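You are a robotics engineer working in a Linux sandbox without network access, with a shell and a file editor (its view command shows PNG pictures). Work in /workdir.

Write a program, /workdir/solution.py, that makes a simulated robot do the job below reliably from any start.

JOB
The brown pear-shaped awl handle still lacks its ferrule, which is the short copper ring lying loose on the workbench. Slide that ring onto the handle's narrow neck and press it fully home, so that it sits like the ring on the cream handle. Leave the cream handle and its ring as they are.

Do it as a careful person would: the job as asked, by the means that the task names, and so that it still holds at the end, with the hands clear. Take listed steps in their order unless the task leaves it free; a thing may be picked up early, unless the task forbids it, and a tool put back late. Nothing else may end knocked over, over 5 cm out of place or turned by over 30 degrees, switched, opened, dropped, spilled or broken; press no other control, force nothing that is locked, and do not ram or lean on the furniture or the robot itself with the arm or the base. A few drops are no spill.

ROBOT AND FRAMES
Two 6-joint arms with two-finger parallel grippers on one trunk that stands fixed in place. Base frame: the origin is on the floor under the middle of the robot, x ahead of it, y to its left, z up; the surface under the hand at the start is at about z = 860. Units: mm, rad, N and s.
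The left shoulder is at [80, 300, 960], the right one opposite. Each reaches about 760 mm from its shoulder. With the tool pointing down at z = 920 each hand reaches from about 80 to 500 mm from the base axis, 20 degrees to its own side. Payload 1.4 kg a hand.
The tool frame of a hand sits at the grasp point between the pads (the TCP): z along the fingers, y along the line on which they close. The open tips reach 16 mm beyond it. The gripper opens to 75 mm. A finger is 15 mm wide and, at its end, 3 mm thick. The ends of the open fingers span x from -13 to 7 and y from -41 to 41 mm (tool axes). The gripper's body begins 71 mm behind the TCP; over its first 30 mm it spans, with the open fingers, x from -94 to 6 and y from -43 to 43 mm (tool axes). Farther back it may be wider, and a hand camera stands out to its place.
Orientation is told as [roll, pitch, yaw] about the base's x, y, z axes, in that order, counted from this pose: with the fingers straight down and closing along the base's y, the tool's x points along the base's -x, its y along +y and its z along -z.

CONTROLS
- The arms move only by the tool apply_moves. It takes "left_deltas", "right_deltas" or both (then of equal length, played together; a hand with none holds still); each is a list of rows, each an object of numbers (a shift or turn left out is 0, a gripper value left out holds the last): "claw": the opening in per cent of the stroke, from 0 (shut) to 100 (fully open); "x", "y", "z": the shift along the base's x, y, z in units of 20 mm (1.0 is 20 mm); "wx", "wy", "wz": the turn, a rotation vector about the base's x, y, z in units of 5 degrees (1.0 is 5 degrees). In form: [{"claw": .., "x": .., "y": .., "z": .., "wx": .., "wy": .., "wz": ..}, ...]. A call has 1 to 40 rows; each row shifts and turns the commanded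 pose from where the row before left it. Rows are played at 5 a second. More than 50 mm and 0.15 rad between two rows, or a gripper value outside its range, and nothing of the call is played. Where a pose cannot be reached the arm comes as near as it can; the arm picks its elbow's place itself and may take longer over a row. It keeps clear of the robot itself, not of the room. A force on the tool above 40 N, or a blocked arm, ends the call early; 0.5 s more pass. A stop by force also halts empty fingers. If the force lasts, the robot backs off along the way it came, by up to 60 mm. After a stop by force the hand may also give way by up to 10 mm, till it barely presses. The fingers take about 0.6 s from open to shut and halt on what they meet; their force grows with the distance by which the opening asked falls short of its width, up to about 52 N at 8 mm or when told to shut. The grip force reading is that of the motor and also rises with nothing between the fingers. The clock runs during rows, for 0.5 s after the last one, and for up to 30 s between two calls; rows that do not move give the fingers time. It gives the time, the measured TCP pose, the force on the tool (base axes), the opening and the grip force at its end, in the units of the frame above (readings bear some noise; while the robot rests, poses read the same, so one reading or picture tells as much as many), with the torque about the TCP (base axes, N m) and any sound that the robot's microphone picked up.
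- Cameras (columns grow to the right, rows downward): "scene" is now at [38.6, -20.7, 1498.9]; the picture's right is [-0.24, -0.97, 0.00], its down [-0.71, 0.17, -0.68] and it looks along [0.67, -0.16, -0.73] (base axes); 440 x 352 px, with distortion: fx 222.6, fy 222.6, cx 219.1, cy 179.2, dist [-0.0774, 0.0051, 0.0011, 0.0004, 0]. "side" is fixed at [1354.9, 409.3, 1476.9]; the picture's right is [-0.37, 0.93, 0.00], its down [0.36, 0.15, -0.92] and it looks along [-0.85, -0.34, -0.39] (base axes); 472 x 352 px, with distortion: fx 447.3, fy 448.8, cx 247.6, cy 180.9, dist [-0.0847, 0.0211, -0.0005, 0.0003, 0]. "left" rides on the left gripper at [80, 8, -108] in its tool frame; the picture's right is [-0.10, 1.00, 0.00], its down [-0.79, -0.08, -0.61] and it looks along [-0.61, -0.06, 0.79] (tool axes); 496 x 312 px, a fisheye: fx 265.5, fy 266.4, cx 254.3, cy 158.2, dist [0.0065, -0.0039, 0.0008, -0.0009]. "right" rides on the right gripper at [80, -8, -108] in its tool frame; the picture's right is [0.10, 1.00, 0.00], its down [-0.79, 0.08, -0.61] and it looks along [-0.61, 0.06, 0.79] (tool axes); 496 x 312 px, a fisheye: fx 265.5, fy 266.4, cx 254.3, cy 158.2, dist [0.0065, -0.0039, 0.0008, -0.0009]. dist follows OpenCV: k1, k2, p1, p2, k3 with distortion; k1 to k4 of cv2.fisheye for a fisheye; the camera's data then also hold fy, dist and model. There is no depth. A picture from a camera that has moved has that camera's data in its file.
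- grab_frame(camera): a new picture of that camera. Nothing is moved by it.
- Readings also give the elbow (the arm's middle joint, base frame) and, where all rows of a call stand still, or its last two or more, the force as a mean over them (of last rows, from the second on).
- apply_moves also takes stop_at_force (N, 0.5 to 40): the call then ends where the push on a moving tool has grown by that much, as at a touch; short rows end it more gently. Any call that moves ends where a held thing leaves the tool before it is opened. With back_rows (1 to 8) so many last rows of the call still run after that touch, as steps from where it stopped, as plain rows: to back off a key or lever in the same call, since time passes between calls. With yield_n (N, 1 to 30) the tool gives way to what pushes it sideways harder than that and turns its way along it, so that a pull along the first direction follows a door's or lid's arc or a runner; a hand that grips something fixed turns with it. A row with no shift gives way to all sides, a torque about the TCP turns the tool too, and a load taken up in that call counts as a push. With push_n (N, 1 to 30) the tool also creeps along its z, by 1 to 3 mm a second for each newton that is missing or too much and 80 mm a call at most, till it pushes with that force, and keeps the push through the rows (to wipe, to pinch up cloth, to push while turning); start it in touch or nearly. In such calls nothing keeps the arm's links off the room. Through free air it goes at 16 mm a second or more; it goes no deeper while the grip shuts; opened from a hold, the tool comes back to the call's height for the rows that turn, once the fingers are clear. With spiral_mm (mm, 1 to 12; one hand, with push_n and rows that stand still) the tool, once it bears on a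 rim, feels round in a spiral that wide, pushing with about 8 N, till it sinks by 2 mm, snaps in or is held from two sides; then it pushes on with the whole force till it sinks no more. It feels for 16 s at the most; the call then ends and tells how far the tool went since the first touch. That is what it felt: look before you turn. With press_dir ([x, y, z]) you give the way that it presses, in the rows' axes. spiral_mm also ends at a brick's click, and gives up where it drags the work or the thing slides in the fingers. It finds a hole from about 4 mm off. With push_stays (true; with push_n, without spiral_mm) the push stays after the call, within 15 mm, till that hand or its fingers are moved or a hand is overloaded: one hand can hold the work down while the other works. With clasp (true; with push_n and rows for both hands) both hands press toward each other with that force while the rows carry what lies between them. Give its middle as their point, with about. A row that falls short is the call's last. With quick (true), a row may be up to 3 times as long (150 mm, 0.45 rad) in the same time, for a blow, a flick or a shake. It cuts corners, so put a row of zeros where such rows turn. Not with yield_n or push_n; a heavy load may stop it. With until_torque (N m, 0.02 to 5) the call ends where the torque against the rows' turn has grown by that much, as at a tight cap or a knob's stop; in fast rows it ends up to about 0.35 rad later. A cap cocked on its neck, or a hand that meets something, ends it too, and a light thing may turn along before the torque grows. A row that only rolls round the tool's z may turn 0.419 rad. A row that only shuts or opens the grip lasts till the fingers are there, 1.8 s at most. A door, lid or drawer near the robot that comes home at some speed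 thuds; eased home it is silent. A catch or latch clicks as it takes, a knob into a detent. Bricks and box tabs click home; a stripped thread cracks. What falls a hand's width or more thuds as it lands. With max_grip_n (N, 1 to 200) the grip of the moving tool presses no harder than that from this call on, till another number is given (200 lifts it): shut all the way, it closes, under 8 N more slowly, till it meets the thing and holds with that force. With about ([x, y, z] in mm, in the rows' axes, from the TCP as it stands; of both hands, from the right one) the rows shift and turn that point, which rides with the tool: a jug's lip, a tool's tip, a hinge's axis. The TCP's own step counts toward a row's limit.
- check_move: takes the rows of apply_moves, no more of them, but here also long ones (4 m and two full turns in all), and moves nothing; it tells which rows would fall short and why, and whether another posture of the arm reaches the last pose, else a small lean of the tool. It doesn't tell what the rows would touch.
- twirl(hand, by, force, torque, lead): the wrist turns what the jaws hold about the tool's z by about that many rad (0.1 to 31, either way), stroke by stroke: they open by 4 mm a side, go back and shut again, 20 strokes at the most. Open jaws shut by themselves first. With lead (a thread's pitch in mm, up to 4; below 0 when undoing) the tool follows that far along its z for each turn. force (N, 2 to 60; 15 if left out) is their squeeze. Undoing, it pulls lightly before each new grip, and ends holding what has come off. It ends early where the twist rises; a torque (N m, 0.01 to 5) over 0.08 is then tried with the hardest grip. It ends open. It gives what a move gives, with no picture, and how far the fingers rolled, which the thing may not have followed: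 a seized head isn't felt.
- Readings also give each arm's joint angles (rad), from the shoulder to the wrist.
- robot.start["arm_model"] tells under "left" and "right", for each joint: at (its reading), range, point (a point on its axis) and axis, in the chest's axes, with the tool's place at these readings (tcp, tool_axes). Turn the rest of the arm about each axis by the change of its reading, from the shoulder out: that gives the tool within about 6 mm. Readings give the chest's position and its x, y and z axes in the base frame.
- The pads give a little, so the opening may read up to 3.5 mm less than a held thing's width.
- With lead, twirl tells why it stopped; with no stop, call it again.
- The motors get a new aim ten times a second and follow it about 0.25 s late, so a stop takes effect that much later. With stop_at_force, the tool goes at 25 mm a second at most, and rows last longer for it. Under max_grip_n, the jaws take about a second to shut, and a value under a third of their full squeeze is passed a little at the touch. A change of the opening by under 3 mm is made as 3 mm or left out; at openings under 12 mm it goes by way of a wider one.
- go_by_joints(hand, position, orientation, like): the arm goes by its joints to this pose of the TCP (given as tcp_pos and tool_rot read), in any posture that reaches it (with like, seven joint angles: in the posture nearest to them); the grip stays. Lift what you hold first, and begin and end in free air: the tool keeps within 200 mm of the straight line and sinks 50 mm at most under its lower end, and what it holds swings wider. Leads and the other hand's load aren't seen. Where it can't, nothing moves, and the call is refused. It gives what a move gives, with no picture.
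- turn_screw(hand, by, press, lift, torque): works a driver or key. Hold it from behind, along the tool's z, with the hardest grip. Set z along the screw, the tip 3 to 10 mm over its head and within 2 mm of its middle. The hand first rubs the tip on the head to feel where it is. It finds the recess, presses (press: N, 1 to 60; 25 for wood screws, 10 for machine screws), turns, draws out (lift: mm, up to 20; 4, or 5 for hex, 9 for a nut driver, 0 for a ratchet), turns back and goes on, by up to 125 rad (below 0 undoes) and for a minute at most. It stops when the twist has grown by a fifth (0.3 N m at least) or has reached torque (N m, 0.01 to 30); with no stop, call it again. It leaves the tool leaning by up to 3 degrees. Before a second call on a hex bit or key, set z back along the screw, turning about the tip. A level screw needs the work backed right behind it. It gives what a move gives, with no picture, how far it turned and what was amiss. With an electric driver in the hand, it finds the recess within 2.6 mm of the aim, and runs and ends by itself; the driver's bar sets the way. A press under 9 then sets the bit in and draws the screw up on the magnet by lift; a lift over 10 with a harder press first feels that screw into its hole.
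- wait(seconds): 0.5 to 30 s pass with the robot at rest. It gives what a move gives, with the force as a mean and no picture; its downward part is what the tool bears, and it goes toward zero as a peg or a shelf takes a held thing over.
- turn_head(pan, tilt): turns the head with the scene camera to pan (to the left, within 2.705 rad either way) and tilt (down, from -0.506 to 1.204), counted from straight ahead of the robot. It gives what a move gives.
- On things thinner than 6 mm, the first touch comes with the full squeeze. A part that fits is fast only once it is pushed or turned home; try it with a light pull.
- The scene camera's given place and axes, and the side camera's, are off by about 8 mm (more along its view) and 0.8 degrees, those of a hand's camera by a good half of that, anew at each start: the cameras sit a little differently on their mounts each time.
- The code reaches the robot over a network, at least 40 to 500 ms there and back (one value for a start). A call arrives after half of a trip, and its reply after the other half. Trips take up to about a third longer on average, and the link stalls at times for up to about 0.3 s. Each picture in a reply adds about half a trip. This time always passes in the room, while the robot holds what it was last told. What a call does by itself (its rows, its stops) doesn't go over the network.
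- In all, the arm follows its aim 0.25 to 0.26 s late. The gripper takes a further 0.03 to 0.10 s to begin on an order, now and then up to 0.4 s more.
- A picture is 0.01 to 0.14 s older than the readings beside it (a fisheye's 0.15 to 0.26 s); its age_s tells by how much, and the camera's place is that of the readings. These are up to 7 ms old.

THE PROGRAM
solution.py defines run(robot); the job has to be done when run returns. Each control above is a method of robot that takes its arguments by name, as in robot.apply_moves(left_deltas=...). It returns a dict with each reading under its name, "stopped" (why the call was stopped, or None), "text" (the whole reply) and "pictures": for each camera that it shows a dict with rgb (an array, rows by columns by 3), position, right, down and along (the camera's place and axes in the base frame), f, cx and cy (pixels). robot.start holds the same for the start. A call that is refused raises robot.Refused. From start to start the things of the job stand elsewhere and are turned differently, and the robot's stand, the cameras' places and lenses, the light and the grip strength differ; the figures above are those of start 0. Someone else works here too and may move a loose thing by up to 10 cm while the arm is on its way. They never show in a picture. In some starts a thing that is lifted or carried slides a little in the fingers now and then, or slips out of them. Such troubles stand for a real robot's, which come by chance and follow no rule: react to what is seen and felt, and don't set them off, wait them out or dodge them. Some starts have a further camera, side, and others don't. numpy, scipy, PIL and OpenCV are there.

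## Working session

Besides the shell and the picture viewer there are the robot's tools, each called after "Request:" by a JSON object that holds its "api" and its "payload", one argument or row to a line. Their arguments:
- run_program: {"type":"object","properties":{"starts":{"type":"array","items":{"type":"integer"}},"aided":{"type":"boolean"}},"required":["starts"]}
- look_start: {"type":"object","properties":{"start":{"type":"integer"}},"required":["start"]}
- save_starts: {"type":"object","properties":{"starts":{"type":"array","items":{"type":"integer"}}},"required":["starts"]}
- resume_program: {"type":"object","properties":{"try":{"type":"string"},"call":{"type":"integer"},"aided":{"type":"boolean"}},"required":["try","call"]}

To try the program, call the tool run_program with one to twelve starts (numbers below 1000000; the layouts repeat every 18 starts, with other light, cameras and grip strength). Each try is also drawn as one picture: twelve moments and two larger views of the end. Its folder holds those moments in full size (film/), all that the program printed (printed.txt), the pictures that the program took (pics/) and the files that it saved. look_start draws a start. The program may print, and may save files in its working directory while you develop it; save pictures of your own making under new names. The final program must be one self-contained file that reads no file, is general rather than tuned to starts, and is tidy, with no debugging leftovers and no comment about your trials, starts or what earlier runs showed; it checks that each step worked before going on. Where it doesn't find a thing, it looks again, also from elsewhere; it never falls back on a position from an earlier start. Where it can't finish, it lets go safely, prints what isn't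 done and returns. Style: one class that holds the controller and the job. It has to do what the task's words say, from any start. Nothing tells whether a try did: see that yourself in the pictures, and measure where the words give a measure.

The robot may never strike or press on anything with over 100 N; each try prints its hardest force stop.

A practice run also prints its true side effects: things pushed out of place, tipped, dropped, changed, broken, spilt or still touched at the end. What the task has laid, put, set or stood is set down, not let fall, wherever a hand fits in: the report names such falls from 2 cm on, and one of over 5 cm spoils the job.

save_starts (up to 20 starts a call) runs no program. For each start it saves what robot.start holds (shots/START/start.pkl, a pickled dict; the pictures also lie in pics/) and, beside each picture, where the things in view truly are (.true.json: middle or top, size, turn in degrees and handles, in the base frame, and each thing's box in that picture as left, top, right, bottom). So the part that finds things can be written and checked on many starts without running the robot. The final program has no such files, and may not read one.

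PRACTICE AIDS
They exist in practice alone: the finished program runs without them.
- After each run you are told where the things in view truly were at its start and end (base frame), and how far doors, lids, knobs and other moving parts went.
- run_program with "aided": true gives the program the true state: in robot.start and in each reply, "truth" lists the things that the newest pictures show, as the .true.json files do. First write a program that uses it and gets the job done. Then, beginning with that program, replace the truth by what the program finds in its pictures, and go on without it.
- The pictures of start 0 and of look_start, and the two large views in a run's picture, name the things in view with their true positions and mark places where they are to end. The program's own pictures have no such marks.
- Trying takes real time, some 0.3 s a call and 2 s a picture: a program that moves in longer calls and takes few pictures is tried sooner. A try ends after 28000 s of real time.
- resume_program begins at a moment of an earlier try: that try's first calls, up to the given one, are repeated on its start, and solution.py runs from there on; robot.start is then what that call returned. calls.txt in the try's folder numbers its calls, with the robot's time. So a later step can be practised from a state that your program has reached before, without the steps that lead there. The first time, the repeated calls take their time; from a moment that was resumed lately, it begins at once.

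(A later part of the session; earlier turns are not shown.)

```bash
cd /workdir && cat part_job.py
```

```text
# ---------------------------------------------------------------- the robot

HANDS = ("right", "left")
JOINTS = [0, 1, 3, 4, 5, 6]
STIFFNESS = np.array([80e3, 80e3, 80e3, 10e3, 10e3, 10e3])  # of the joints, N mm / rad
SLACK = np.array([4.5, 13, 9, 7, 5.5, 5]) / 1000            # lead that overcomes their friction, rad
FLEX = 0.07                                                 # give of the links beside that of the joints
STOP_PUSH = 3.0                                             # what is left of a hard push that was stopped
FINGERS_DOWN = np.diag([-1.0, 1.0, -1.0])
TIP = np.array([6.2, 0.0, 15.9])                            # lowest corner of a tilted finger, tool axes
FINGER = [(16, -5, 1.5), (4, -13.5, 4.1), (-11, -24, 6.7),  # sections of a finger: z, least x, thickness
          (-26, -34, 12.8), (-41, -45, 19.2), (-62, -60, 29)]
STROKE = 75.0

# Distances from the shoulder: the farthest grips, and where the wrist can still press straight down.
RING_REACH, HANDLE_REACH, PRESS_REACH, WORK_RADIUS = 670, 735, 545, 505
PARKED, LOOKOUTS = -0.35, (0.0, -0.35, 0.3)                 # swings of a raised arm toward the middle, rad
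FLATTEST = 69.0                                             # tilt at which the camera just clears the bench
CLEARANCE = 10.0                                            # of the carried handle over the bench
HOVER = np.array([-4.5, 0, 5])                              # the ring from the neck's end: out, left, up
HOOKS = ((8, 4), (9, 6), (7, 3), (10, 4), (6, 5), (8, 8))   # the ring's lean in degrees, and its drag
RIM_Z = TOP_Z + 1.5                                         # of a ring that is on the neck but not home
RIM_GAP = 11.3                                              # the opening at which both tips bear on the rim
TOUCH = 3                                                   # the push with which they try it


class FerruleJob:
    """Drives the two soft arms by their cameras and fits the ferrule."""

    def __init__(self, robot):
        self.robot = robot
        self.reading = robot.start
        chest, chest_axes = np.array(robot.start["chest position"]), np.array(robot.start["chest axes"])
        self.arm = {}
        for hand in HANDS:
            model = robot.start["arm_model"][hand]
            self.arm[hand] = {
                "at": np.array(model["at"])[JOINTS],
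                "range": np.array(model["range"])[JOINTS],
                "axes": unit(np.array(model["axis"])[JOINTS] @ chest_axes),
                "points": np.array(model["point"])[JOINTS] @ chest_axes + chest,
                "tcp": np.array(model["tcp"]) @ chest_axes + chest,
                "tool": Rot.from_matrix((np.array(model["tool_axes"]) @ chest_axes).T).as_matrix()}
        self.aim = {hand: self.angles(hand) for hand in HANDS}  # the command, as joint angles
        self.doubt = {hand: 1.0 for hand in HANDS}              # its variance, beside that of one move
        self.mount = {}                                         # the hands' cameras, in tool axes
        self.plumb = {hand: UP for hand in HANDS}               # the vertical as read, in bearings
        self.fitter, self.helper = HANDS
        self.held = None      # the ring's pose in the fitter's tool axes
        self.spot = None      # where the ring was first picked up
        self.misses = []      # where a ring was seen from afar but not from near
        self.empty_grips = 0
        self.handle = None    # where the handle was last seen or stood
        self.home = None      # where the handle stood before it was carried
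        self.carrier = None   # and the hand that took it from there
        self.offered = False  # whether the ring has been brought to the neck
        self.ring_on = False
        self.snapped = False

    # ------------------------------------------------------------ kinematics

    def forward(self, hand, angles):
        """Tool position, rotation and Jacobian at the joint angles."""
        arm = self.arm[hand]
        rotation, shift, axes, points = np.eye(3), np.zeros(3), [], []
        for axis, point, angle in zip(arm["axes"], arm["points"], angles - arm["at"]):
            axes.append(rotation @ axis)
            points.append(rotation @ point + shift)
            joint = turn(axis * angle)
            shift, rotation = shift + rotation @ (point - joint @ point), rotation @ joint
        position = rotation @ arm["tcp"] + shift
        return position, rotation @ arm["tool"], np.hstack([np.cross(axes, position - points), axes]).T

    def inverse(self, hand, position, rotation, angles):
        """The joint angles nearest to a tool pose, and by how much they miss it."""
        weight = np.array([1, 1, 1, 200, 200, 200])
        for _ in range(40):
            at, turned, jacobian = self.forward(hand, angles)
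            miss = np.r_[position - at, turn_between(turned, rotation)] * weight
            if np.linalg.norm(miss) < 1e-3:
                break
            jacobian = jacobian * weight[:, None]
            step = np.linalg.solve(jacobian.T @ jacobian + 50 * np.eye(6), jacobian.T @ miss)
            angles = np.clip(angles + step / max(1, np.abs(step).max() / 0.3), *self.arm[hand]["range"].T)
        return angles, np.linalg.norm(miss)

    def pose(self, hand):
        rotation = Rot.from_euler("xyz", self.reading[hand + "_tool_rot"]).as_matrix()
        return np.array(self.reading[hand + "_tcp_pos"]), rotation @ FINGERS_DOWN

    def angles(self, hand):
        return self.inverse(hand, *self.pose(hand), np.array(self.reading[hand + "_joint angles"])[JOINTS])[0]

    def opening(self, hand):
        return self.reading[hand + "_grip_width"]

    def radius(self, hand, place):
        return np.linalg.norm((place - self.arm[hand]["points"][0])[..., :2], axis=-1)

    def bearings(self, hand, place, up=UP):
        """The ways out from the shoulder, to the left and up at a place."""
        left = unit(np.cross(up, (place - self.arm[hand]["points"][0]) * [1, 1, 0]))
        return np.array([np.cross(left, up), left, up])

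    def posture(self, hand, place, tilt, up=UP):
        """The tool's rotation with the fingers tilted outward from straight down by so many degrees."""
        return self.bearings(hand, place, up).T @ turn([0, -np.radians(tilt), 0]) @ FINGERS_DOWN

    def least_tilt(self, hand, place, tilts, up=UP, spare=20):
        """The first of the tilts with which the hand reaches a place with some to spare, or the last."""
        beyond = place + spare * self.bearings(hand, place)[0]
        for tilt in tilts:
            if self.inverse(hand, beyond, self.posture(hand, place, tilt, up), self.arm[hand]["at"])[1] < 0.5:
                return tilt
        return tilts[-1]

    # ------------------------------------------------------------ motion

    def play(self, hand, aims, opening=None):
        """Lead the commanded pose through joint aims. Tells whether that ran to its end."""
        poses = [self.forward(hand, q)[:2] for q in (self.aim[hand], *aims)]
        rows = []
        for (start, before), (end, after) in zip(poses, poses[1:]):
            step = np.r_[(end - start) / 20, np.degrees(turn_between(before, after)) / 5]
            parts = int(max(np.linalg.norm(step[:3]) / 2.4, np.linalg.norm(step[3:]) / 1.6)) + 1
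            rows += [dict(zip(("x", "y", "z", "wx", "wy", "wz"), (step / parts).tolist()))] * parts
        rows.append({"x": 0})
        if opening is not None:
            rows[0] = dict(rows[0], claw=100 * opening / STROKE)
        for first in range(0, len(rows), 40):
            self.reading = self.robot.apply_moves(**{hand + "_deltas": rows[first:first + 40]})
            self.snapped |= "snap" in self.reading["text"]
            if self.reading["stopped"]:
                self.aim[hand], self.doubt[hand] = self.angles(hand), 10.0
                return False
        self.aim[hand] = aims[-1]
        return True

    def grip(self, hand, opening):
        self.reading = self.robot.apply_moves(**{hand + "_deltas": [{"claw": 100 * opening / STROKE}, {"x": 0}]})

    def load(self, hand, angles, up=UP):
        """The lead of the joints that makes the tool press down with one newton."""
        return -up @ self.forward(hand, angles)[2][:3] / STIFFNESS

    def move(self, hand, position, rotation=None, opening=None, push=0.0, touching=False, pace=30):
        """Go straight to a pose, each joint led by its slack, pressing down with push on the way."""
        start, before = self.pose(hand)
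        swing = np.zeros(3) if rotation is None else turn_between(before, rotation)
        count = int(max(np.linalg.norm(position - start), 300 * np.linalg.norm(swing)) / pace) + 2
        shares = np.linspace(0, 1, count + 1)
        shares -= 0.1 * np.sin(2 * np.pi * shares)
        path = [self.angles(hand)]
        for share in shares[1:]:
            path.append(self.inverse(hand, start + share * (position - start), turn(share * swing) @ before, path[-1])[0])
        ways = np.diff(path, axis=0) / np.diff(shares)[:, None]
        ways = np.vstack([ways, ways[-1]])
        aims = [q + SLACK * np.tanh(way / 0.002) + push * self.load(hand, q) for q, way in zip(path, ways)]
        if not self.play(hand, aims, opening):
            return False
        self.doubt[hand] += 0.01 + np.linalg.norm(position - start) / 600
        if not touching:
            now = self.angles(hand)
            moved = (np.abs(ways[-1]) > 0.004) & (np.abs(now - path[0]) > 0.002)
            self.doubt[hand] /= 1 + self.doubt[hand]
            self.aim[hand] = self.aim[hand] - self.doubt[hand] * moved * (path[-1] - now)
        return True

    def shift(self, hand, step, **options):
        return self.move(hand, self.pose(hand)[0] + step, **options)

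    def back_off(self, hand, distance):
        """Draw the fingers back along themselves."""
        self.shift(hand, -distance * self.pose(hand)[1][:, 2])

    def nudge(self, hand, way, distances):
        """Lead the joints a way with just enough to start them, and on by each of some distances."""
        angles = self.angles(hand)
        rate = np.linalg.solve(self.forward(hand, angles)[2], np.r_[way, 0, 0, 0])
        for distance in distances:
            self.play(hand, [angles + SLACK * np.tanh(rate / 0.0005) + distance * rate])
            yield self.pose(hand)[0]

    def clear(self, hand):
        """Lift the hand above all that stands on the bench."""
        position = self.pose(hand)[0]
        rise = BENCH_Z + TOP_Z + 50 - position[2]
        if rise > 0:
            self.shift(hand, [-0.4 * rise, 0, rise] @ self.bearings(hand, position))

    def raise_arm(self, hand, swing=PARKED):
        """Hold the hand high and near its shoulder, from where it overlooks the bench."""
        azimuth = (0.4 + swing) * (1 if hand == "right" else -1)
        place = self.arm[hand]["points"][0] + 400 * np.array([np.cos(azimuth), np.sin(azimuth), 0])
        place[2] = BENCH_Z + 220
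        self.clear(hand)
        if np.linalg.norm(place - self.pose(hand)[0]) > 25:
            self.move(hand, place, self.posture(hand, place, 24), STROKE, pace=40)

    # ------------------------------------------------------------ seeing

    def picture(self, hand):
        pic = self.robot.grab_frame(camera=hand)["pictures"][hand]
        return dict(pic, image=pic["rgb"].astype(np.float32))

    def calibrate(self, hand):
        """Measure how the hand's camera sits, against its nearly shut and its open fingers."""
        pics, openings = [], []
        for opening in (14.0, STROKE):
            self.grip(hand, opening)
            pic, (position, rotation) = self.picture(hand), self.pose(hand)
            pics.append({**pic, **moved(pic, rotation.T, -position @ rotation)})
            openings.append(self.opening(hand))
        self.mount[hand] = fit_mount(pics, openings)

    def look(self, hand):
        """A picture from the hand's camera, with its border, the gripper and a held ring masked."""
        position, rotation = self.pose(hand)
        pic = {**self.picture(hand), **moved(self.mount[hand], rotation, position)}
        pic["mask"] = np.ones(pic["image"].shape[:2], np.float32)
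        pic["mask"][4:int(project(pic, position + rotation @ [-47, 0, -44])[1]), 4:-4] = 0
        for side in (1, -1):
            for sections in zip(FINGER, FINGER[1:]):
                corners = [[x, side * (self.opening(hand) / 2 + y), z] for z, back, thickness in sections
                           for x, y in ((back, 0), (6.8, 0), (6.8, thickness))]
                cover(pic, position + corners @ rotation.T)
        if self.holds_ring(hand):
            self.measure_held_ring(pic, hand)
            ring, axis = self.ring_in_hand(hand)
            angle = np.arange(12)[:, None] * np.pi / 6
            across, along = axes_seen(pic, ring, axis)[2:]
            circle = ring + (RING_R + 0.3) * (np.cos(angle) * across + np.sin(angle) * along)
            cover(pic, np.vstack([circle, circle + RING_H * axis]))
        return pic

    def holds_ring(self, hand):
        return hand == self.fitter and self.held is not None and 12 < self.opening(hand) < 17.5

    def holds_handle(self):
        return 15 < self.opening(self.helper) < 26

    def ring_in_hand(self, hand):
        position, rotation = self.pose(hand)
        return position + rotation @ self.held[0], rotation @ self.held[1]

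    def measure_held_ring(self, pic, hand):
        """Follow the ring if it has slid in the fingers."""
        position, rotation = self.pose(hand)
        foot, axis = self.ring_in_hand(hand)
        tops = cone(pic, foot + RING_H * axis, 3.5, 0.4, (1,))
        likeliest = tops[ring_score(pic, tops, axis).argmax()] - RING_H * axis
        guesses = [foot, likeliest] if np.linalg.norm(likeliest - foot) > 1.0 else [foot]
        fits = [fit_ring(pic, guess, axis, doubt=(0.05, 2.0)) for guess in guesses]
        foot, axis, quality, _ = max(fits, key=lambda fit: fit[2])
        change = (foot - position) @ rotation - self.held[0]
        self.note("held", (foot - position) @ rotation, axis @ rotation, quality)
        if quality > 0.85 and abs(change[1] + self.held[0][1]) < 3:
            share = 0.4 if np.linalg.norm(change) < 1.5 else 1.0
            self.held = (self.held[0] + change * [share, 0.2, share],
                         unit(self.held[1] + 0.4 * (axis @ rotation * [1, 0, 1] - self.held[1])))

    def see_ring(self, pic, foot, up, degrees):
        """The pose of a ring that stands within some degrees of where it is expected, or None."""
        top = foot + RING_H * up
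        distance = np.linalg.norm(top - pic["position"])
        tops = cone(pic, top, degrees, 1.0, (0.88, 1, 1.14))
        tops = tops[~hidden(pic, tops)]
        best, found = 0.84, None
        for place, score in peaks(unit(tops - pic["position"]) * distance, ring_score(pic, tops, up), 3, 5):
            if score < 0.03 or best > 0.955:
                break
            guess = pic["position"] + 0.92 * place - RING_H * up  # from too near, it shrinks onto the outline
< truncated lines 274-498 >
...dle():
            position = self.set_down(hand, place if np.linalg.norm(place - position) < 20 else position, STROKE)
        else:
            self.grip(hand, STROKE)
            self.back_off(hand, 100)
        self.handle = foot + (position - start) * [1, 1, 0]
        seen = self.see_handle(self.look(hand), self.handle, up, 8.0)
        return seen is not None and np.linalg.norm((seen[0] - goal)[:2]) < 22

    def bring_handle(self, goal):
        """Stand the handle at the goal, taking it anew as often as needed. Tells whether it is there."""
        for _ in range(6):
            found = self.take_handle(goal) if self.radius(self.helper, self.handle) < HANDLE_REACH else None
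            if found is None and not self.find_handle():
                break
            if found is not None and self.carry_handle(*found, goal):
                return True
        return False

    # ------------------------------------------------------------ fitting the ring

    def slide_on(self):
        """Hook the leaning ring's low edge on the neck, then right it so that it drops on.
        Gives the handle's foot once the ring is on the neck, or None."""
        hand = self.fitter
        top = self.handle * [1, 1, 0] + (BENCH_Z + TOP_Z) * UP
        up = self.plumb[hand] @ self.bearings(hand, top)
        ways = self.bearings(hand, top, up)
        farther = 2.0  # than the camera judges the handle to be; the ring's touch on the neck tells more

        def bring(place, lean, **options):
            rotation = self.posture(hand, top, self.ring_tilt() + lean, up)
            self.move(hand, place - rotation @ self.held[0], rotation, **options)

        def offset(end):
            return ways @ (self.ring_in_hand(hand)[0] - end)

        def neck_end(degrees=0.0, doubt=0.5):
            pic = self.look(hand)
            sight = unit(top - pic["position"])
            seen = self.see_handle(pic, top - farther * sight - TOP_Z * up, up, degrees, doubt)
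            if seen is None or not self.holds_ring(hand):
                raise LookupError
            return seen[0] + TOP_Z * seen[1] + farther * sight

        try:
            ring = self.ring_in_hand(hand)[0]
            rise = max(0, top[2] + 35 - ring[2])
            self.carry_ring(ring + [-0.8 * rise, 0, rise] @ self.bearings(hand, ring))
            bring(top + [-65, 0, 45] @ ways, 0, pace=20)
            top = neck_end(15.0)
            ways = self.bearings(hand, top, up)
            bring(top + [-35, 0, 28] @ ways, 0, pace=20)
            top = neck_end(5.0)
            bring(top + [-12, 0, 14] @ ways, 0, pace=15)
            top = upright = neck_end(3.0)
            bring(top + [-10, 0, 12] @ ways, HOOKS[0][0], pace=15)
            top = neck_end(3.0)
            righting = upright - top
            self.note("righting", ways @ righting)
            for lean, drag in 2 * HOOKS:
                for k in range(5):
                    bring(top + HOVER @ ways, lean, pace=10)
                    top = neck_end()
                    self.note("at", offset(top))
                    if np.all(np.abs(offset(top) - HOVER) < [2, 1.6 + 0.2 * k, 3.5]):
                        break
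                aside = offset(top)[1]
                bring(top + [HOVER[0], aside, -2.2] @ ways, lean, touching=True, pace=4)
                bring(top + [drag, aside, -1.2] @ ways, lean, touching=True, pace=3)
                self.note("dragged", offset(top))
                start = self.pose(hand)[0]
                for position in self.nudge(hand, up, np.arange(-1.6, 4, 0.45)):
                    if (position - start) @ up > 0.25:
                        break
                self.note("eased", offset(top))
                angles = self.angles(hand)
                load = self.load(hand, angles, up)
                self.play(hand, [angles + SLACK * np.tanh(load / 0.001) + k * load for k in (0.5, 1.0, 1.5)])
                self.note("pushed", offset(top))
                bring(top + righting - 4 * up, -4, push=1.5, touching=True, pace=10)
                end = neck_end(3.0, 2.0)
                self.note("righted", offset(end), lean, drag)
                if -9 < offset(end)[2] < -4:
                    bring(end - 11 * up, 0, push=2.0, touching=True, pace=6)
                    end = neck_end(3.0, 2.0)
                    self.note("deeper", offset(end))
                if offset(end)[2] < -6 and np.hypot(*offset(end)[:2]) < 5:
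                    return end - TOP_Z * up
                if offset(end)[2] > -6:
                    farther = np.clip(farther - 1.7 * (offset(end)[2] - 1.0), -8, 13)
                    self.note("farther", farther)
                self.shift(hand, (8 - offset(end)[2]) * up, touching=True, pace=8)
                bring(top + [-8, 0, 9] @ ways, lean, pace=15)
                top = neck_end(3.0)
            self.back_off(hand, 40)
            self.lay_ring_down()
        except LookupError:
            pass
        return None

    def ring_on_neck(self):
        """Look from near whether a ring that left the fingers has stayed on the neck."""
        hand = self.fitter
        top = self.handle * [1, 1, 0] + (BENCH_Z + TOP_Z) * UP
        self.clear(hand)
        self.move(hand, top + [-55, 0, 45] @ self.bearings(hand, top), self.posture(hand, top, 34), STROKE)
        pic = self.look(hand)
        seen = self.see_handle(pic, top - TOP_Z * UP, UP, 15.0)
        if seen is None or not wears_ring(pic, *seen):
            return False
        self.handle = seen[0]
        return True

    # ------------------------------------------------------------ pressing the ring

    def hover(self, up, height, beyond):
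        """Hold the nearly shut fingertips so high over the ring on the neck and so far beyond it,
        and measure it again. Gives the neck's recess in it, or None if they are not both seen."""
        hand = self.fitter
        rim, ways = self.handle + RIM_Z * up, self.bearings(hand, self.handle, up)
        rotation = self.posture(hand, rim, self.least_tilt(hand, rim + 30 * UP, range(22, 50, 2), spare=35), up)
        if self.opening(hand) > 14:
            self.move(hand, rim + [-15, 0, 40] @ ways - rotation @ TIP, rotation)
            self.grip(hand, RIM_GAP)
        self.move(hand, rim + [beyond, 0, height] @ ways - rotation @ TIP, rotation, pace=15)
        pic = self.look(hand)
        seen = self.see_handle(pic, self.handle, up, 8.0 if height > 10 else 3.0, 0.5)
        ring = seen and wears_ring(pic, *seen) and fit_rim(pic, seen[0] + RIM_Z * seen[1], up)
        self.note("rim", ring)
        if not ring:
            return None
        self.handle = ring[0] - RIM_Z * up
        return ring[1]

    def tips(self):
        position, rotation = self.pose(self.fitter)
        return position + rotation @ TIP

    def stand_over_ring(self, up, beyond):
        """Bring the fingertips just over the rim, or so far beyond where it is seen. Gives their
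        offset from that place, or None."""
        for height in (9, 4, 4, 4, 4, 4):
            if self.hover(up, height, beyond) is None:
                return None
            miss = self.bearings(self.fitter, self.handle, up) @ (self.tips() - self.handle) - [beyond, 0, RIM_Z]
            self.note("over", miss)
            if miss[2] < 7 and abs(miss[0]) < 1.5 and abs(miss[1]) < 0.7:
                break
        return miss

    def offset_on_rim(self, up):
        """How far out and to the left of the rim's middle the fingertips bear on it, or None.
        As they touch it, their height tells its distance better than its size does."""
        pic, tips = self.look(self.fitter), self.tips()
        ring = fit_rim(pic, tips, up)
        if ring is None:
            return None
        sight, reach = ring[0] - pic["position"], tips - pic["position"]
        return self.bearings(self.fitter, tips, up)[:2] @ (reach - sight * (reach @ up) / (sight @ up))

    def press(self, miss, up, force, window):
        """Stand the fingertips lightly on the rim. If they bear within a window round its middle,
        press straight down, leading each joint by what it gives. Gives their offset there, or None
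        if they slid off."""
        hand = self.fitter
        self.shift(hand, [-miss[0], 0, -miss[2] - 1.5] @ self.bearings(hand, self.tips(), up), touching=True, pace=4)
        start, rotation = self.pose(hand)
        angles = self.angles(hand)
        jacobian, load = self.forward(hand, angles)[2], self.load(hand, angles, up)
        aim, now, offset = angles + SLACK * np.tanh(load / 0.001), 0, None
        forces = [TOUCH, 8, 13, force, 13, 5, 0]
        while forces:
            then = forces.pop(0)
            drift = (start + FLEX * now * jacobian[:3] @ load - self.pose(hand)[0]) * [1, 1, 0]
            drift *= max(0, 1 - 2.0 / (np.linalg.norm(drift) + 1e-6))
            change = (1 + FLEX) * (then - now) * load + 0.7 * np.linalg.solve(jacobian, np.r_[drift, 0, 0, 0])
            parts = 3 + abs(then - now) // 4
            if not self.play(hand, [aim + change * (k + 1) / parts for k in range(parts)]):
                self.aim[hand] = self.aim[hand] + STOP_PUSH * load
                break
            aim, now = aim + change, then
            self.note("press", now, self.bearings(hand, start, up) @ (self.pose(hand)[0] - start))
            if (start - self.pose(hand)[0]) @ up > 4 + now * (0.45 if now < 15 else 0.9):
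                offset = None
            elif now == TOUCH:
                offset = self.offset_on_rim(up)
                self.note("landed", offset)
            if offset is None or np.any(np.abs(offset) > window):
                forces = [less for less in (13, 5, 0) if less < now]
        self.move(hand, start + 12 * up, rotation, pace=8)
        return offset

    # ------------------------------------------------------------ the job
    # Each step gives what held it up, or None.

    def locate_handle(self):
        if self.holds_ring(self.fitter):
            self.hold_ring_aside()
            if self.find_handle():
                return None
        self.lay_ring_down()
        self.raise_arm(self.fitter)
        return None if self.find_handle() else "the brown handle was not found standing"

    def fetch_ring(self):
        """Find the ring, share the work out between the hands and pick the ring up."""
        self.raise_arm(self.helper)
        if self.holds_ring(self.fitter):
            return None
        if self.offered and not self.ring_on and self.radius(self.fitter, self.handle) < PRESS_REACH + 60:
            self.ring_on = self.ring_on_neck()
        if self.ring_on:
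            return None
        ring, seer = self.search(self.find_rings, self.fitter)
        if ring is None:
            return "the loose ring was not found"
        self.fitter, self.helper = min(HANDS, HANDS[::-1], key=lambda hands: max(
            self.radius(hands[0], ring) - RING_REACH + 20, self.radius(hands[1], self.handle) - HANDLE_REACH))
        self.raise_arm(self.helper)
        if seer != self.fitter:
            ring = self.search(self.find_rings, self.fitter)[0]
            self.raise_arm(self.helper)
        if ring is None or self.radius(self.fitter, ring) > RING_REACH + 20:
            return "the ring is out of reach"
        return None if self.take_ring(ring) else "the ring was not picked up"

    def fetch_handle(self):
        """Have the helper stand the handle where the fitter can work on it."""
        goal = self.work_place(self.spot)
        if np.linalg.norm((goal - self.handle)[:2]) < 30:
            return None
        if self.holds_ring(self.fitter):
            self.hold_ring_aside()
        brought = self.bring_handle(goal)
        self.raise_arm(self.helper)
        return None if brought else "the handle was not brought within reach"

    def put_ring_on(self):
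        hand = self.fitter
        if self.ring_on:
            return None
        if not self.holds_ring(hand):
            return "the ring slipped from the fingers"
        self.offered, self.snapped = True, False
        foot = self.slide_on()
        if foot is None:
            self.shift(hand, 20 * UP, touching=True, pace=8)
            self.back_off(hand, 40)
            return "the ring did not go onto the neck"
        self.play(hand, [self.angles(hand)])
        self.grip(hand, 32)
        self.back_off(hand, 40)
        self.held, self.handle, self.ring_on = None, foot, True
        return None

    def press_home(self):
        """Press the ring down, harder each time, till it is heard to snap home."""
        up = self.plumb[self.fitter] @ self.bearings(self.fitter, self.handle)
        beyond, forces = 0.0, [26, 31, 36]
        for k in range(12):
            recess = self.hover(up, 20, beyond)
            self.note("recess", recess or 0)
            if recess is None or self.snapped or not forces:
                break
            miss = self.stand_over_ring(up, beyond)
            window = np.array([1.7, 0.9]) * (1 + 0.1 * k)
            offset = None if miss is None else self.press(miss, up, forces[0], window)
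            if offset is not None and np.all(np.abs(offset) <= window):
                forces.pop(0)
            elif offset is not None:
                beyond -= 0.7 * offset[0]
        self.ring_on = recess is not None
        if not self.ring_on:
            return "the ring was not seen on the standing handle"
        return None if self.snapped or recess < 0.7 else "the ring was not pressed home"

    def fit_ferrule(self):
        """Go through the steps, and after a setback take them up again from what is found."""
        for hand in HANDS:
            self.raise_arm(hand)
            self.calibrate(hand)
        for _ in range(8):
            trouble = (self.locate_handle() or self.fetch_ring() or self.fetch_handle()
                       or self.put_ring_on() or self.press_home())
            self.note("trouble", trouble)
            if trouble is None:
                break
        return trouble

    def return_handle(self):
        self.lay_ring_down()
        for hand in HANDS:
            self.raise_arm(hand)
        if self.home is None:
            return None
        if self.carrier != self.helper:
            self.fitter, self.helper = self.helper, self.fitter
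        return None if self.bring_handle(self.home) else "the handle does not stand in its place"

    def run(self):
        try:
            troubles = [self.fit_ferrule(), self.return_handle()]
        except self.robot.Refused as refusal:
            troubles = [f"the robot refused a call ({refusal})"]
            self.lay_ring_down()
            if self.holds_handle():
                self.set_down(self.helper, self.pose(self.helper)[0], STROKE)
        for hand in HANDS:
            self.raise_arm(hand)
        print(f"Not done: {'; '.join(filter(None, troubles))}." if any(troubles) else "The ring is pressed home.")
```

```bash
cd /workdir && sed -n 270,502p part_job.py
```

```text
        for place, score in peaks(unit(tops - pic["position"]) * distance, ring_score(pic, tops, up), 3, 5):
            if score < 0.03 or best > 0.955:
                break
            guess = pic["position"] + 0.92 * place - RING_H * up  # from too near, it shrinks onto the outline
            foot, axis = fit_ring(pic, guess, up, rounds=5)[:2]
            foot, axis, quality, _ = fit_ring(pic, foot + RING_H / 2 * (axis - up), up)
            self.note("ring", foot, axis, quality, score)
            if quality > best and abs(foot[2] - BENCH_Z) < 45 and axis[2] > np.cos(np.radians(16)):
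                best, found = quality, (foot, axis)
        if found is not None:
            sight = found[0] + RING_H * found[1] - pic["position"]
            change = np.linalg.norm(sight) - distance
            if abs(change) > degrees ** 2 / 2:  # a faint rim makes the ring look small, a glare large
                foot = pic["position"] + unit(sight) * (distance + min(change / 2, 0)) - RING_H * up
                found = fit_ring(pic, foot, up, doubt=(0.05, 1.0))[:2]
                self.note("gated", change, found[0])
        return found

    def neck(self):
        return RING_R if self.ring_on else NECK_R

    def see_handle(self, pic, foot, up, degrees, doubt=4.0):
        """The pose of the handle if it stands within some degrees of where it is expected, or None."""
        def fit(guess, rough=True):
            place, axis, quality = fit_handle(pic, guess, up, self.neck(), doubt, rough)
            return place, axis, quality - max(0, mottle(pic, place, axis) - 0.06)

        fits = [fit(foot)]
        if degrees > 2:
            feet = cone(pic, foot + 40 * up, degrees, 2.0, (0.87, 1, 1.15)) - 40 * up
            fits += [fit(guess) for guess, _ in peaks(feet, handle_score(pic, feet, up), 3, 12)]
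        if max(quality for _, _, quality in fits) < 0.22:  # before wood of its own colour only its edges show
            feet = cone(pic, foot + 40 * up, max(degrees, 1.5), 1 + degrees / 10, (0.94, 1, 1.06)) - 40 * up
            fits += [fit(guess, False) for guess, _ in peaks(feet, outline_score(pic, feet, up, self.neck()), 4, 8)]
        foot, axis, quality = max(fits, key=lambda fit: fit[2])
        self.note("handle", foot, axis, quality)
        return (foot, axis) if quality > 0.145 else None

    def within_reach(self, places, reach):
        return np.minimum(*(self.radius(hand, places) for hand in HANDS)) < reach

    def find_rings(self, pic):
        """Feet of what may be the loose ring, each with a merit: hopeless below 0, sure above 1."""
        tops = level(pic, BENCH_Z + RING_H, 0.7)
        tops = tops[~hidden(pic, tops) & self.within_reach(tops, RING_REACH + 40)]
        for top, score in peaks(tops, ring_score(pic, tops, UP), 4, 30):
            foot, _, quality, _ = fit_ring(pic, top - RING_H * UP, UP, rounds=6)
            merit = (score - 0.1 - max(0, 0.9 - quality) - 0.01 * max(0, abs(foot[2] - BENCH_Z) - 30)) / 0.32
            self.note("ring?", foot, score, quality, merit)
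            yield merit / (1 + sum(np.linalg.norm(foot - miss) < 40 for miss in self.misses)), foot

    def find_handles(self, pic):
        """Feet of what may be the brown handle, each with a merit: hopeless below 0, sure above 1."""
        feet = level(pic, BENCH_Z + 40, 2.5) - 40 * UP
        feet = feet[~hidden(pic, feet + 30 * UP) & self.within_reach(feet, HANDLE_REACH + 60)]
        for place, score in peaks(feet, handle_score(pic, feet, UP), 6, 40):
            foot, axis, quality = fit_handle(pic, place, UP, self.neck(), 2.0)
            doubts = 1.5 * max(0, 0.08 - brownness(pic, foot, axis)) + 0.005 * max(0, abs(foot[2] - BENCH_Z) - 30)
            self.note("handle?", foot, score, quality, brownness(pic, foot, axis), (quality + score - doubts - 0.15) / 0.14)
            if self.within_reach(foot, HANDLE_REACH + 20):
                yield (quality + score - doubts - 0.15) / 0.14, foot

    def search(self, find, first):
        """Look over the bench from one place after another, with the first hand and then the
        other if that is free, till a find is sure. Gives the best find and the hand that saw it."""
        best, found = 0.0, (None, None)
        for hand in [first] + [hand for hand in HANDS if hand != first and not self.holds_ring(hand)]:
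            for swing in LOOKOUTS:
                self.raise_arm(hand, swing)
                for merit, foot in find(self.look(hand)):
                    if merit > best:
                        best, found = merit, (foot, hand)
                if best > 1:
                    break
            if best < 1 or hand != first:
                self.raise_arm(hand)
            if best > 0.5:
                break
        return found

    def find_handle(self):
        foot = self.search(self.find_handles, self.helper)[0]
        self.handle = self.handle if foot is None else foot
        return foot is not None

    # ------------------------------------------------------------ picking up and setting down

    def approach(self, hand, see, foot, grasp, opening, tolerance):
        """Close in on a part along the fingers, measuring it at each step. Gives its pose, or None
        if it is lost from sight. grasp(foot, up) is the hand's pose at the part."""
        up, back, degrees = UP, 130.0, 10.0
        for k in range(14):
            goal, rotation = grasp(foot, up)
            moved = self.move(hand, goal - back * rotation[:, 2], rotation, opening)
            seen = see(self.look(hand), foot, up, degrees) if moved else None
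            if seen is None:
                break
            foot, up = seen[0], unit(min(k, 2) * up + seen[1])
            position, rotation = self.pose(hand)
            miss = grasp(foot, up)[0] - position
            self.note("miss", self.bearings(hand, foot, up) @ miss)
            if np.linalg.norm(self.bearings(hand, foot, up) @ miss / tolerance) < 1 + 0.04 * k:
                return foot, up
            astray, ahead = np.hypot(*(miss @ rotation)[:2]), miss @ rotation[:, 2]
            back = max(ahead, 45) if astray > 8 + 0.2 * ahead else 0.0 if ahead < 22 else 0.36 * ahead
            degrees = 5.0 if ahead > 60 else 3.0
        self.back_off(hand, max(10, 100 - back))
        return None

    def set_down(self, hand, place, opening):
        """Lower what the hand holds till it stands, let go and draw back. Gives the hand's place
        as it let go."""
        rotation = self.pose(hand)[1]
        for _ in range(10):
            height = self.pose(hand)[0][2]
            self.move(hand, np.r_[place[:2], height - 9], rotation, touching=True, pace=5)
            self.note("lowered", self.pose(hand)[0][2] - height, self.pose(hand)[0][2] - place[2])
            if height - self.pose(hand)[0][2] < 3.5:
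                break
        position = self.pose(hand)[0]
        self.shift(hand, 1.0 * UP, touching=True)
        self.grip(hand, opening)
        self.back_off(hand, 100)
        return position

    def work_place(self, ring):
        """Where the handle is to stand for the fitting: where it is if the fitter can press there,
        or else on the bare bench where the ring lay, as far in as is needed."""
        if self.radius(self.fitter, self.handle) < PRESS_REACH:
            return self.handle
        inward = np.clip(self.radius(self.fitter, ring) - WORK_RADIUS, 0, 85)
        return ring - inward * self.bearings(self.fitter, ring)[0]

    def take_ring(self, foot):
        """Grip the ring by its upper part, so that its lower end stays free, and lift it."""
        hand = self.fitter
        work = self.work_place(foot if self.spot is None else self.spot)
        least = self.least_tilt(hand, np.r_[work[:2], BENCH_Z + TOP_Z + 22], range(26, 45), spare=35) + 4
        tip = TIP - [0, 0, 2.5 * min(self.empty_grips // 2, 2)]

        def grasp(foot, up):
            rotation = self.posture(hand, foot, self.least_tilt(hand, foot + 20 * up, range(least, 50), up, 15), up)
            return foot + [-3.2, 0, 4] @ self.bearings(hand, foot, up) - rotation @ tip, rotation

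        found = self.approach(hand, self.see_ring, foot, grasp, 38.0, [2.5, 2.5, 1.6])
        if found is None:
            self.misses.append(foot)
            return False
        foot, up = found
        position, rotation = self.pose(hand)
        self.held = (foot - position) @ rotation * [1, 0, 1], unit(up @ rotation * [1, 0, 1])
        self.plumb[hand] = self.bearings(hand, foot) @ up
        self.spot = foot if self.spot is None else self.spot
        self.grip(hand, 0)
        if not self.holds_ring(hand):
            self.held, self.empty_grips = None, self.empty_grips + 1
            self.grip(hand, 38.0)
        self.shift(hand, 20 * up, pace=10)
        return self.holds_ring(hand)

    def carry_ring(self, place):
        """Bring the held ring upright to a place."""
        hand = self.fitter
        up = self.plumb[hand] @ self.bearings(hand, place)
        rotation = self.posture(hand, place, self.ring_tilt(), up)
        self.move(hand, place - rotation @ self.held[0], rotation, pace=15)

    def ring_tilt(self):
        """The tilt of the fingers at which the held ring is upright."""
        return np.degrees(np.arctan2(-self.held[1][0], -self.held[1][2]))

    def hold_ring_aside(self):
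        """Hold the ring low over the bench beside its spot, away from the helper and the handle."""
        hand = self.fitter
        aside = self.spot + [-25, 125 if hand == "left" else -125, 0] @ self.bearings(hand, self.spot)
        if np.linalg.norm((aside - self.handle)[:2]) < 90:
            aside = self.spot
        height = self.ring_in_hand(hand)[0][2]
        if height > aside[2] + 35:
            self.carry_ring(np.r_[aside[:2], height])
        self.carry_ring(aside + 20 * UP)

    def lay_ring_down(self):
        if self.holds_ring(self.fitter):
            self.hold_ring_aside()
            self.set_down(self.fitter, self.pose(self.fitter)[0], 38.0)
        self.held = None

    def take_handle(self, goal):
        """Grip the handle by its waist, with fingers tilted so that they also reach the goal.
        Gives its pose, or None."""
        hand = self.helper
        farthest = max(self.handle, goal, key=lambda place: self.radius(hand, place))
        tilt = self.least_tilt(hand, np.r_[farthest[:2], BENCH_Z + TOP_Z], range(48, 70, 2), spare=35)

        def grasp(foot, up):
            out = self.bearings(hand, foot)[0]
            allowed = min(tilt, FLATTEST - np.degrees(up @ out))
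            return foot + WAIST_Z * up + 3 * out, self.posture(hand, foot, allowed, unit(up - (up @ out) * out))

        found = self.approach(hand, self.see_handle, self.handle, grasp, STROKE, [3.5, 2, 2.5])
        if found is not None:
            self.grip(hand, 0)
            self.note("gripped", self.opening(hand))
            if self.home is None:
                self.home, self.carrier = found[0], hand
        return found

    def carry_handle(self, foot, up, goal):
        """Carry the gripped handle low and slowly toward the goal, watching it in the fingers, and
        stand it down: there, or as soon as it slides. Tells whether it stands at the goal."""
        hand = self.helper
        start, rotation = self.pose(hand)
        waist, axis, heights = (foot + WAIST_Z * up - start) @ rotation, up @ rotation, []
        way = (goal - foot) * [1, 1, 0]
        for share in np.linspace(0, 1, int(np.linalg.norm(way) / 60) + 2):
            place = start + share * way
            turned = self.bearings(hand, place).T @ self.bearings(hand, start) @ rotation
            if not (self.holds_handle() and self.move(hand, place + CLEARANCE * UP, turned, pace=7)):
                break
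            position, turned = self.pose(hand)
            seen = self.see_handle(self.look(hand), position + turned @ (waist - WAIST_Z * axis), turned @ axis, 3.5, 2.0)
            if seen is not None:
                heights.append(seen[0][2] - position[2])
                self.note("carried", heights[-1])
                if heights[-1] < heights[0] - 4:
                    break
        position = self.pose(hand)[0]
        if self.holds_handle():
            position = self.set_down(hand, place if np.linalg.norm(place - position) < 20 else position, STROKE)
        else:
            self.grip(hand, STROKE)
            self.back_off(hand, 100)
```

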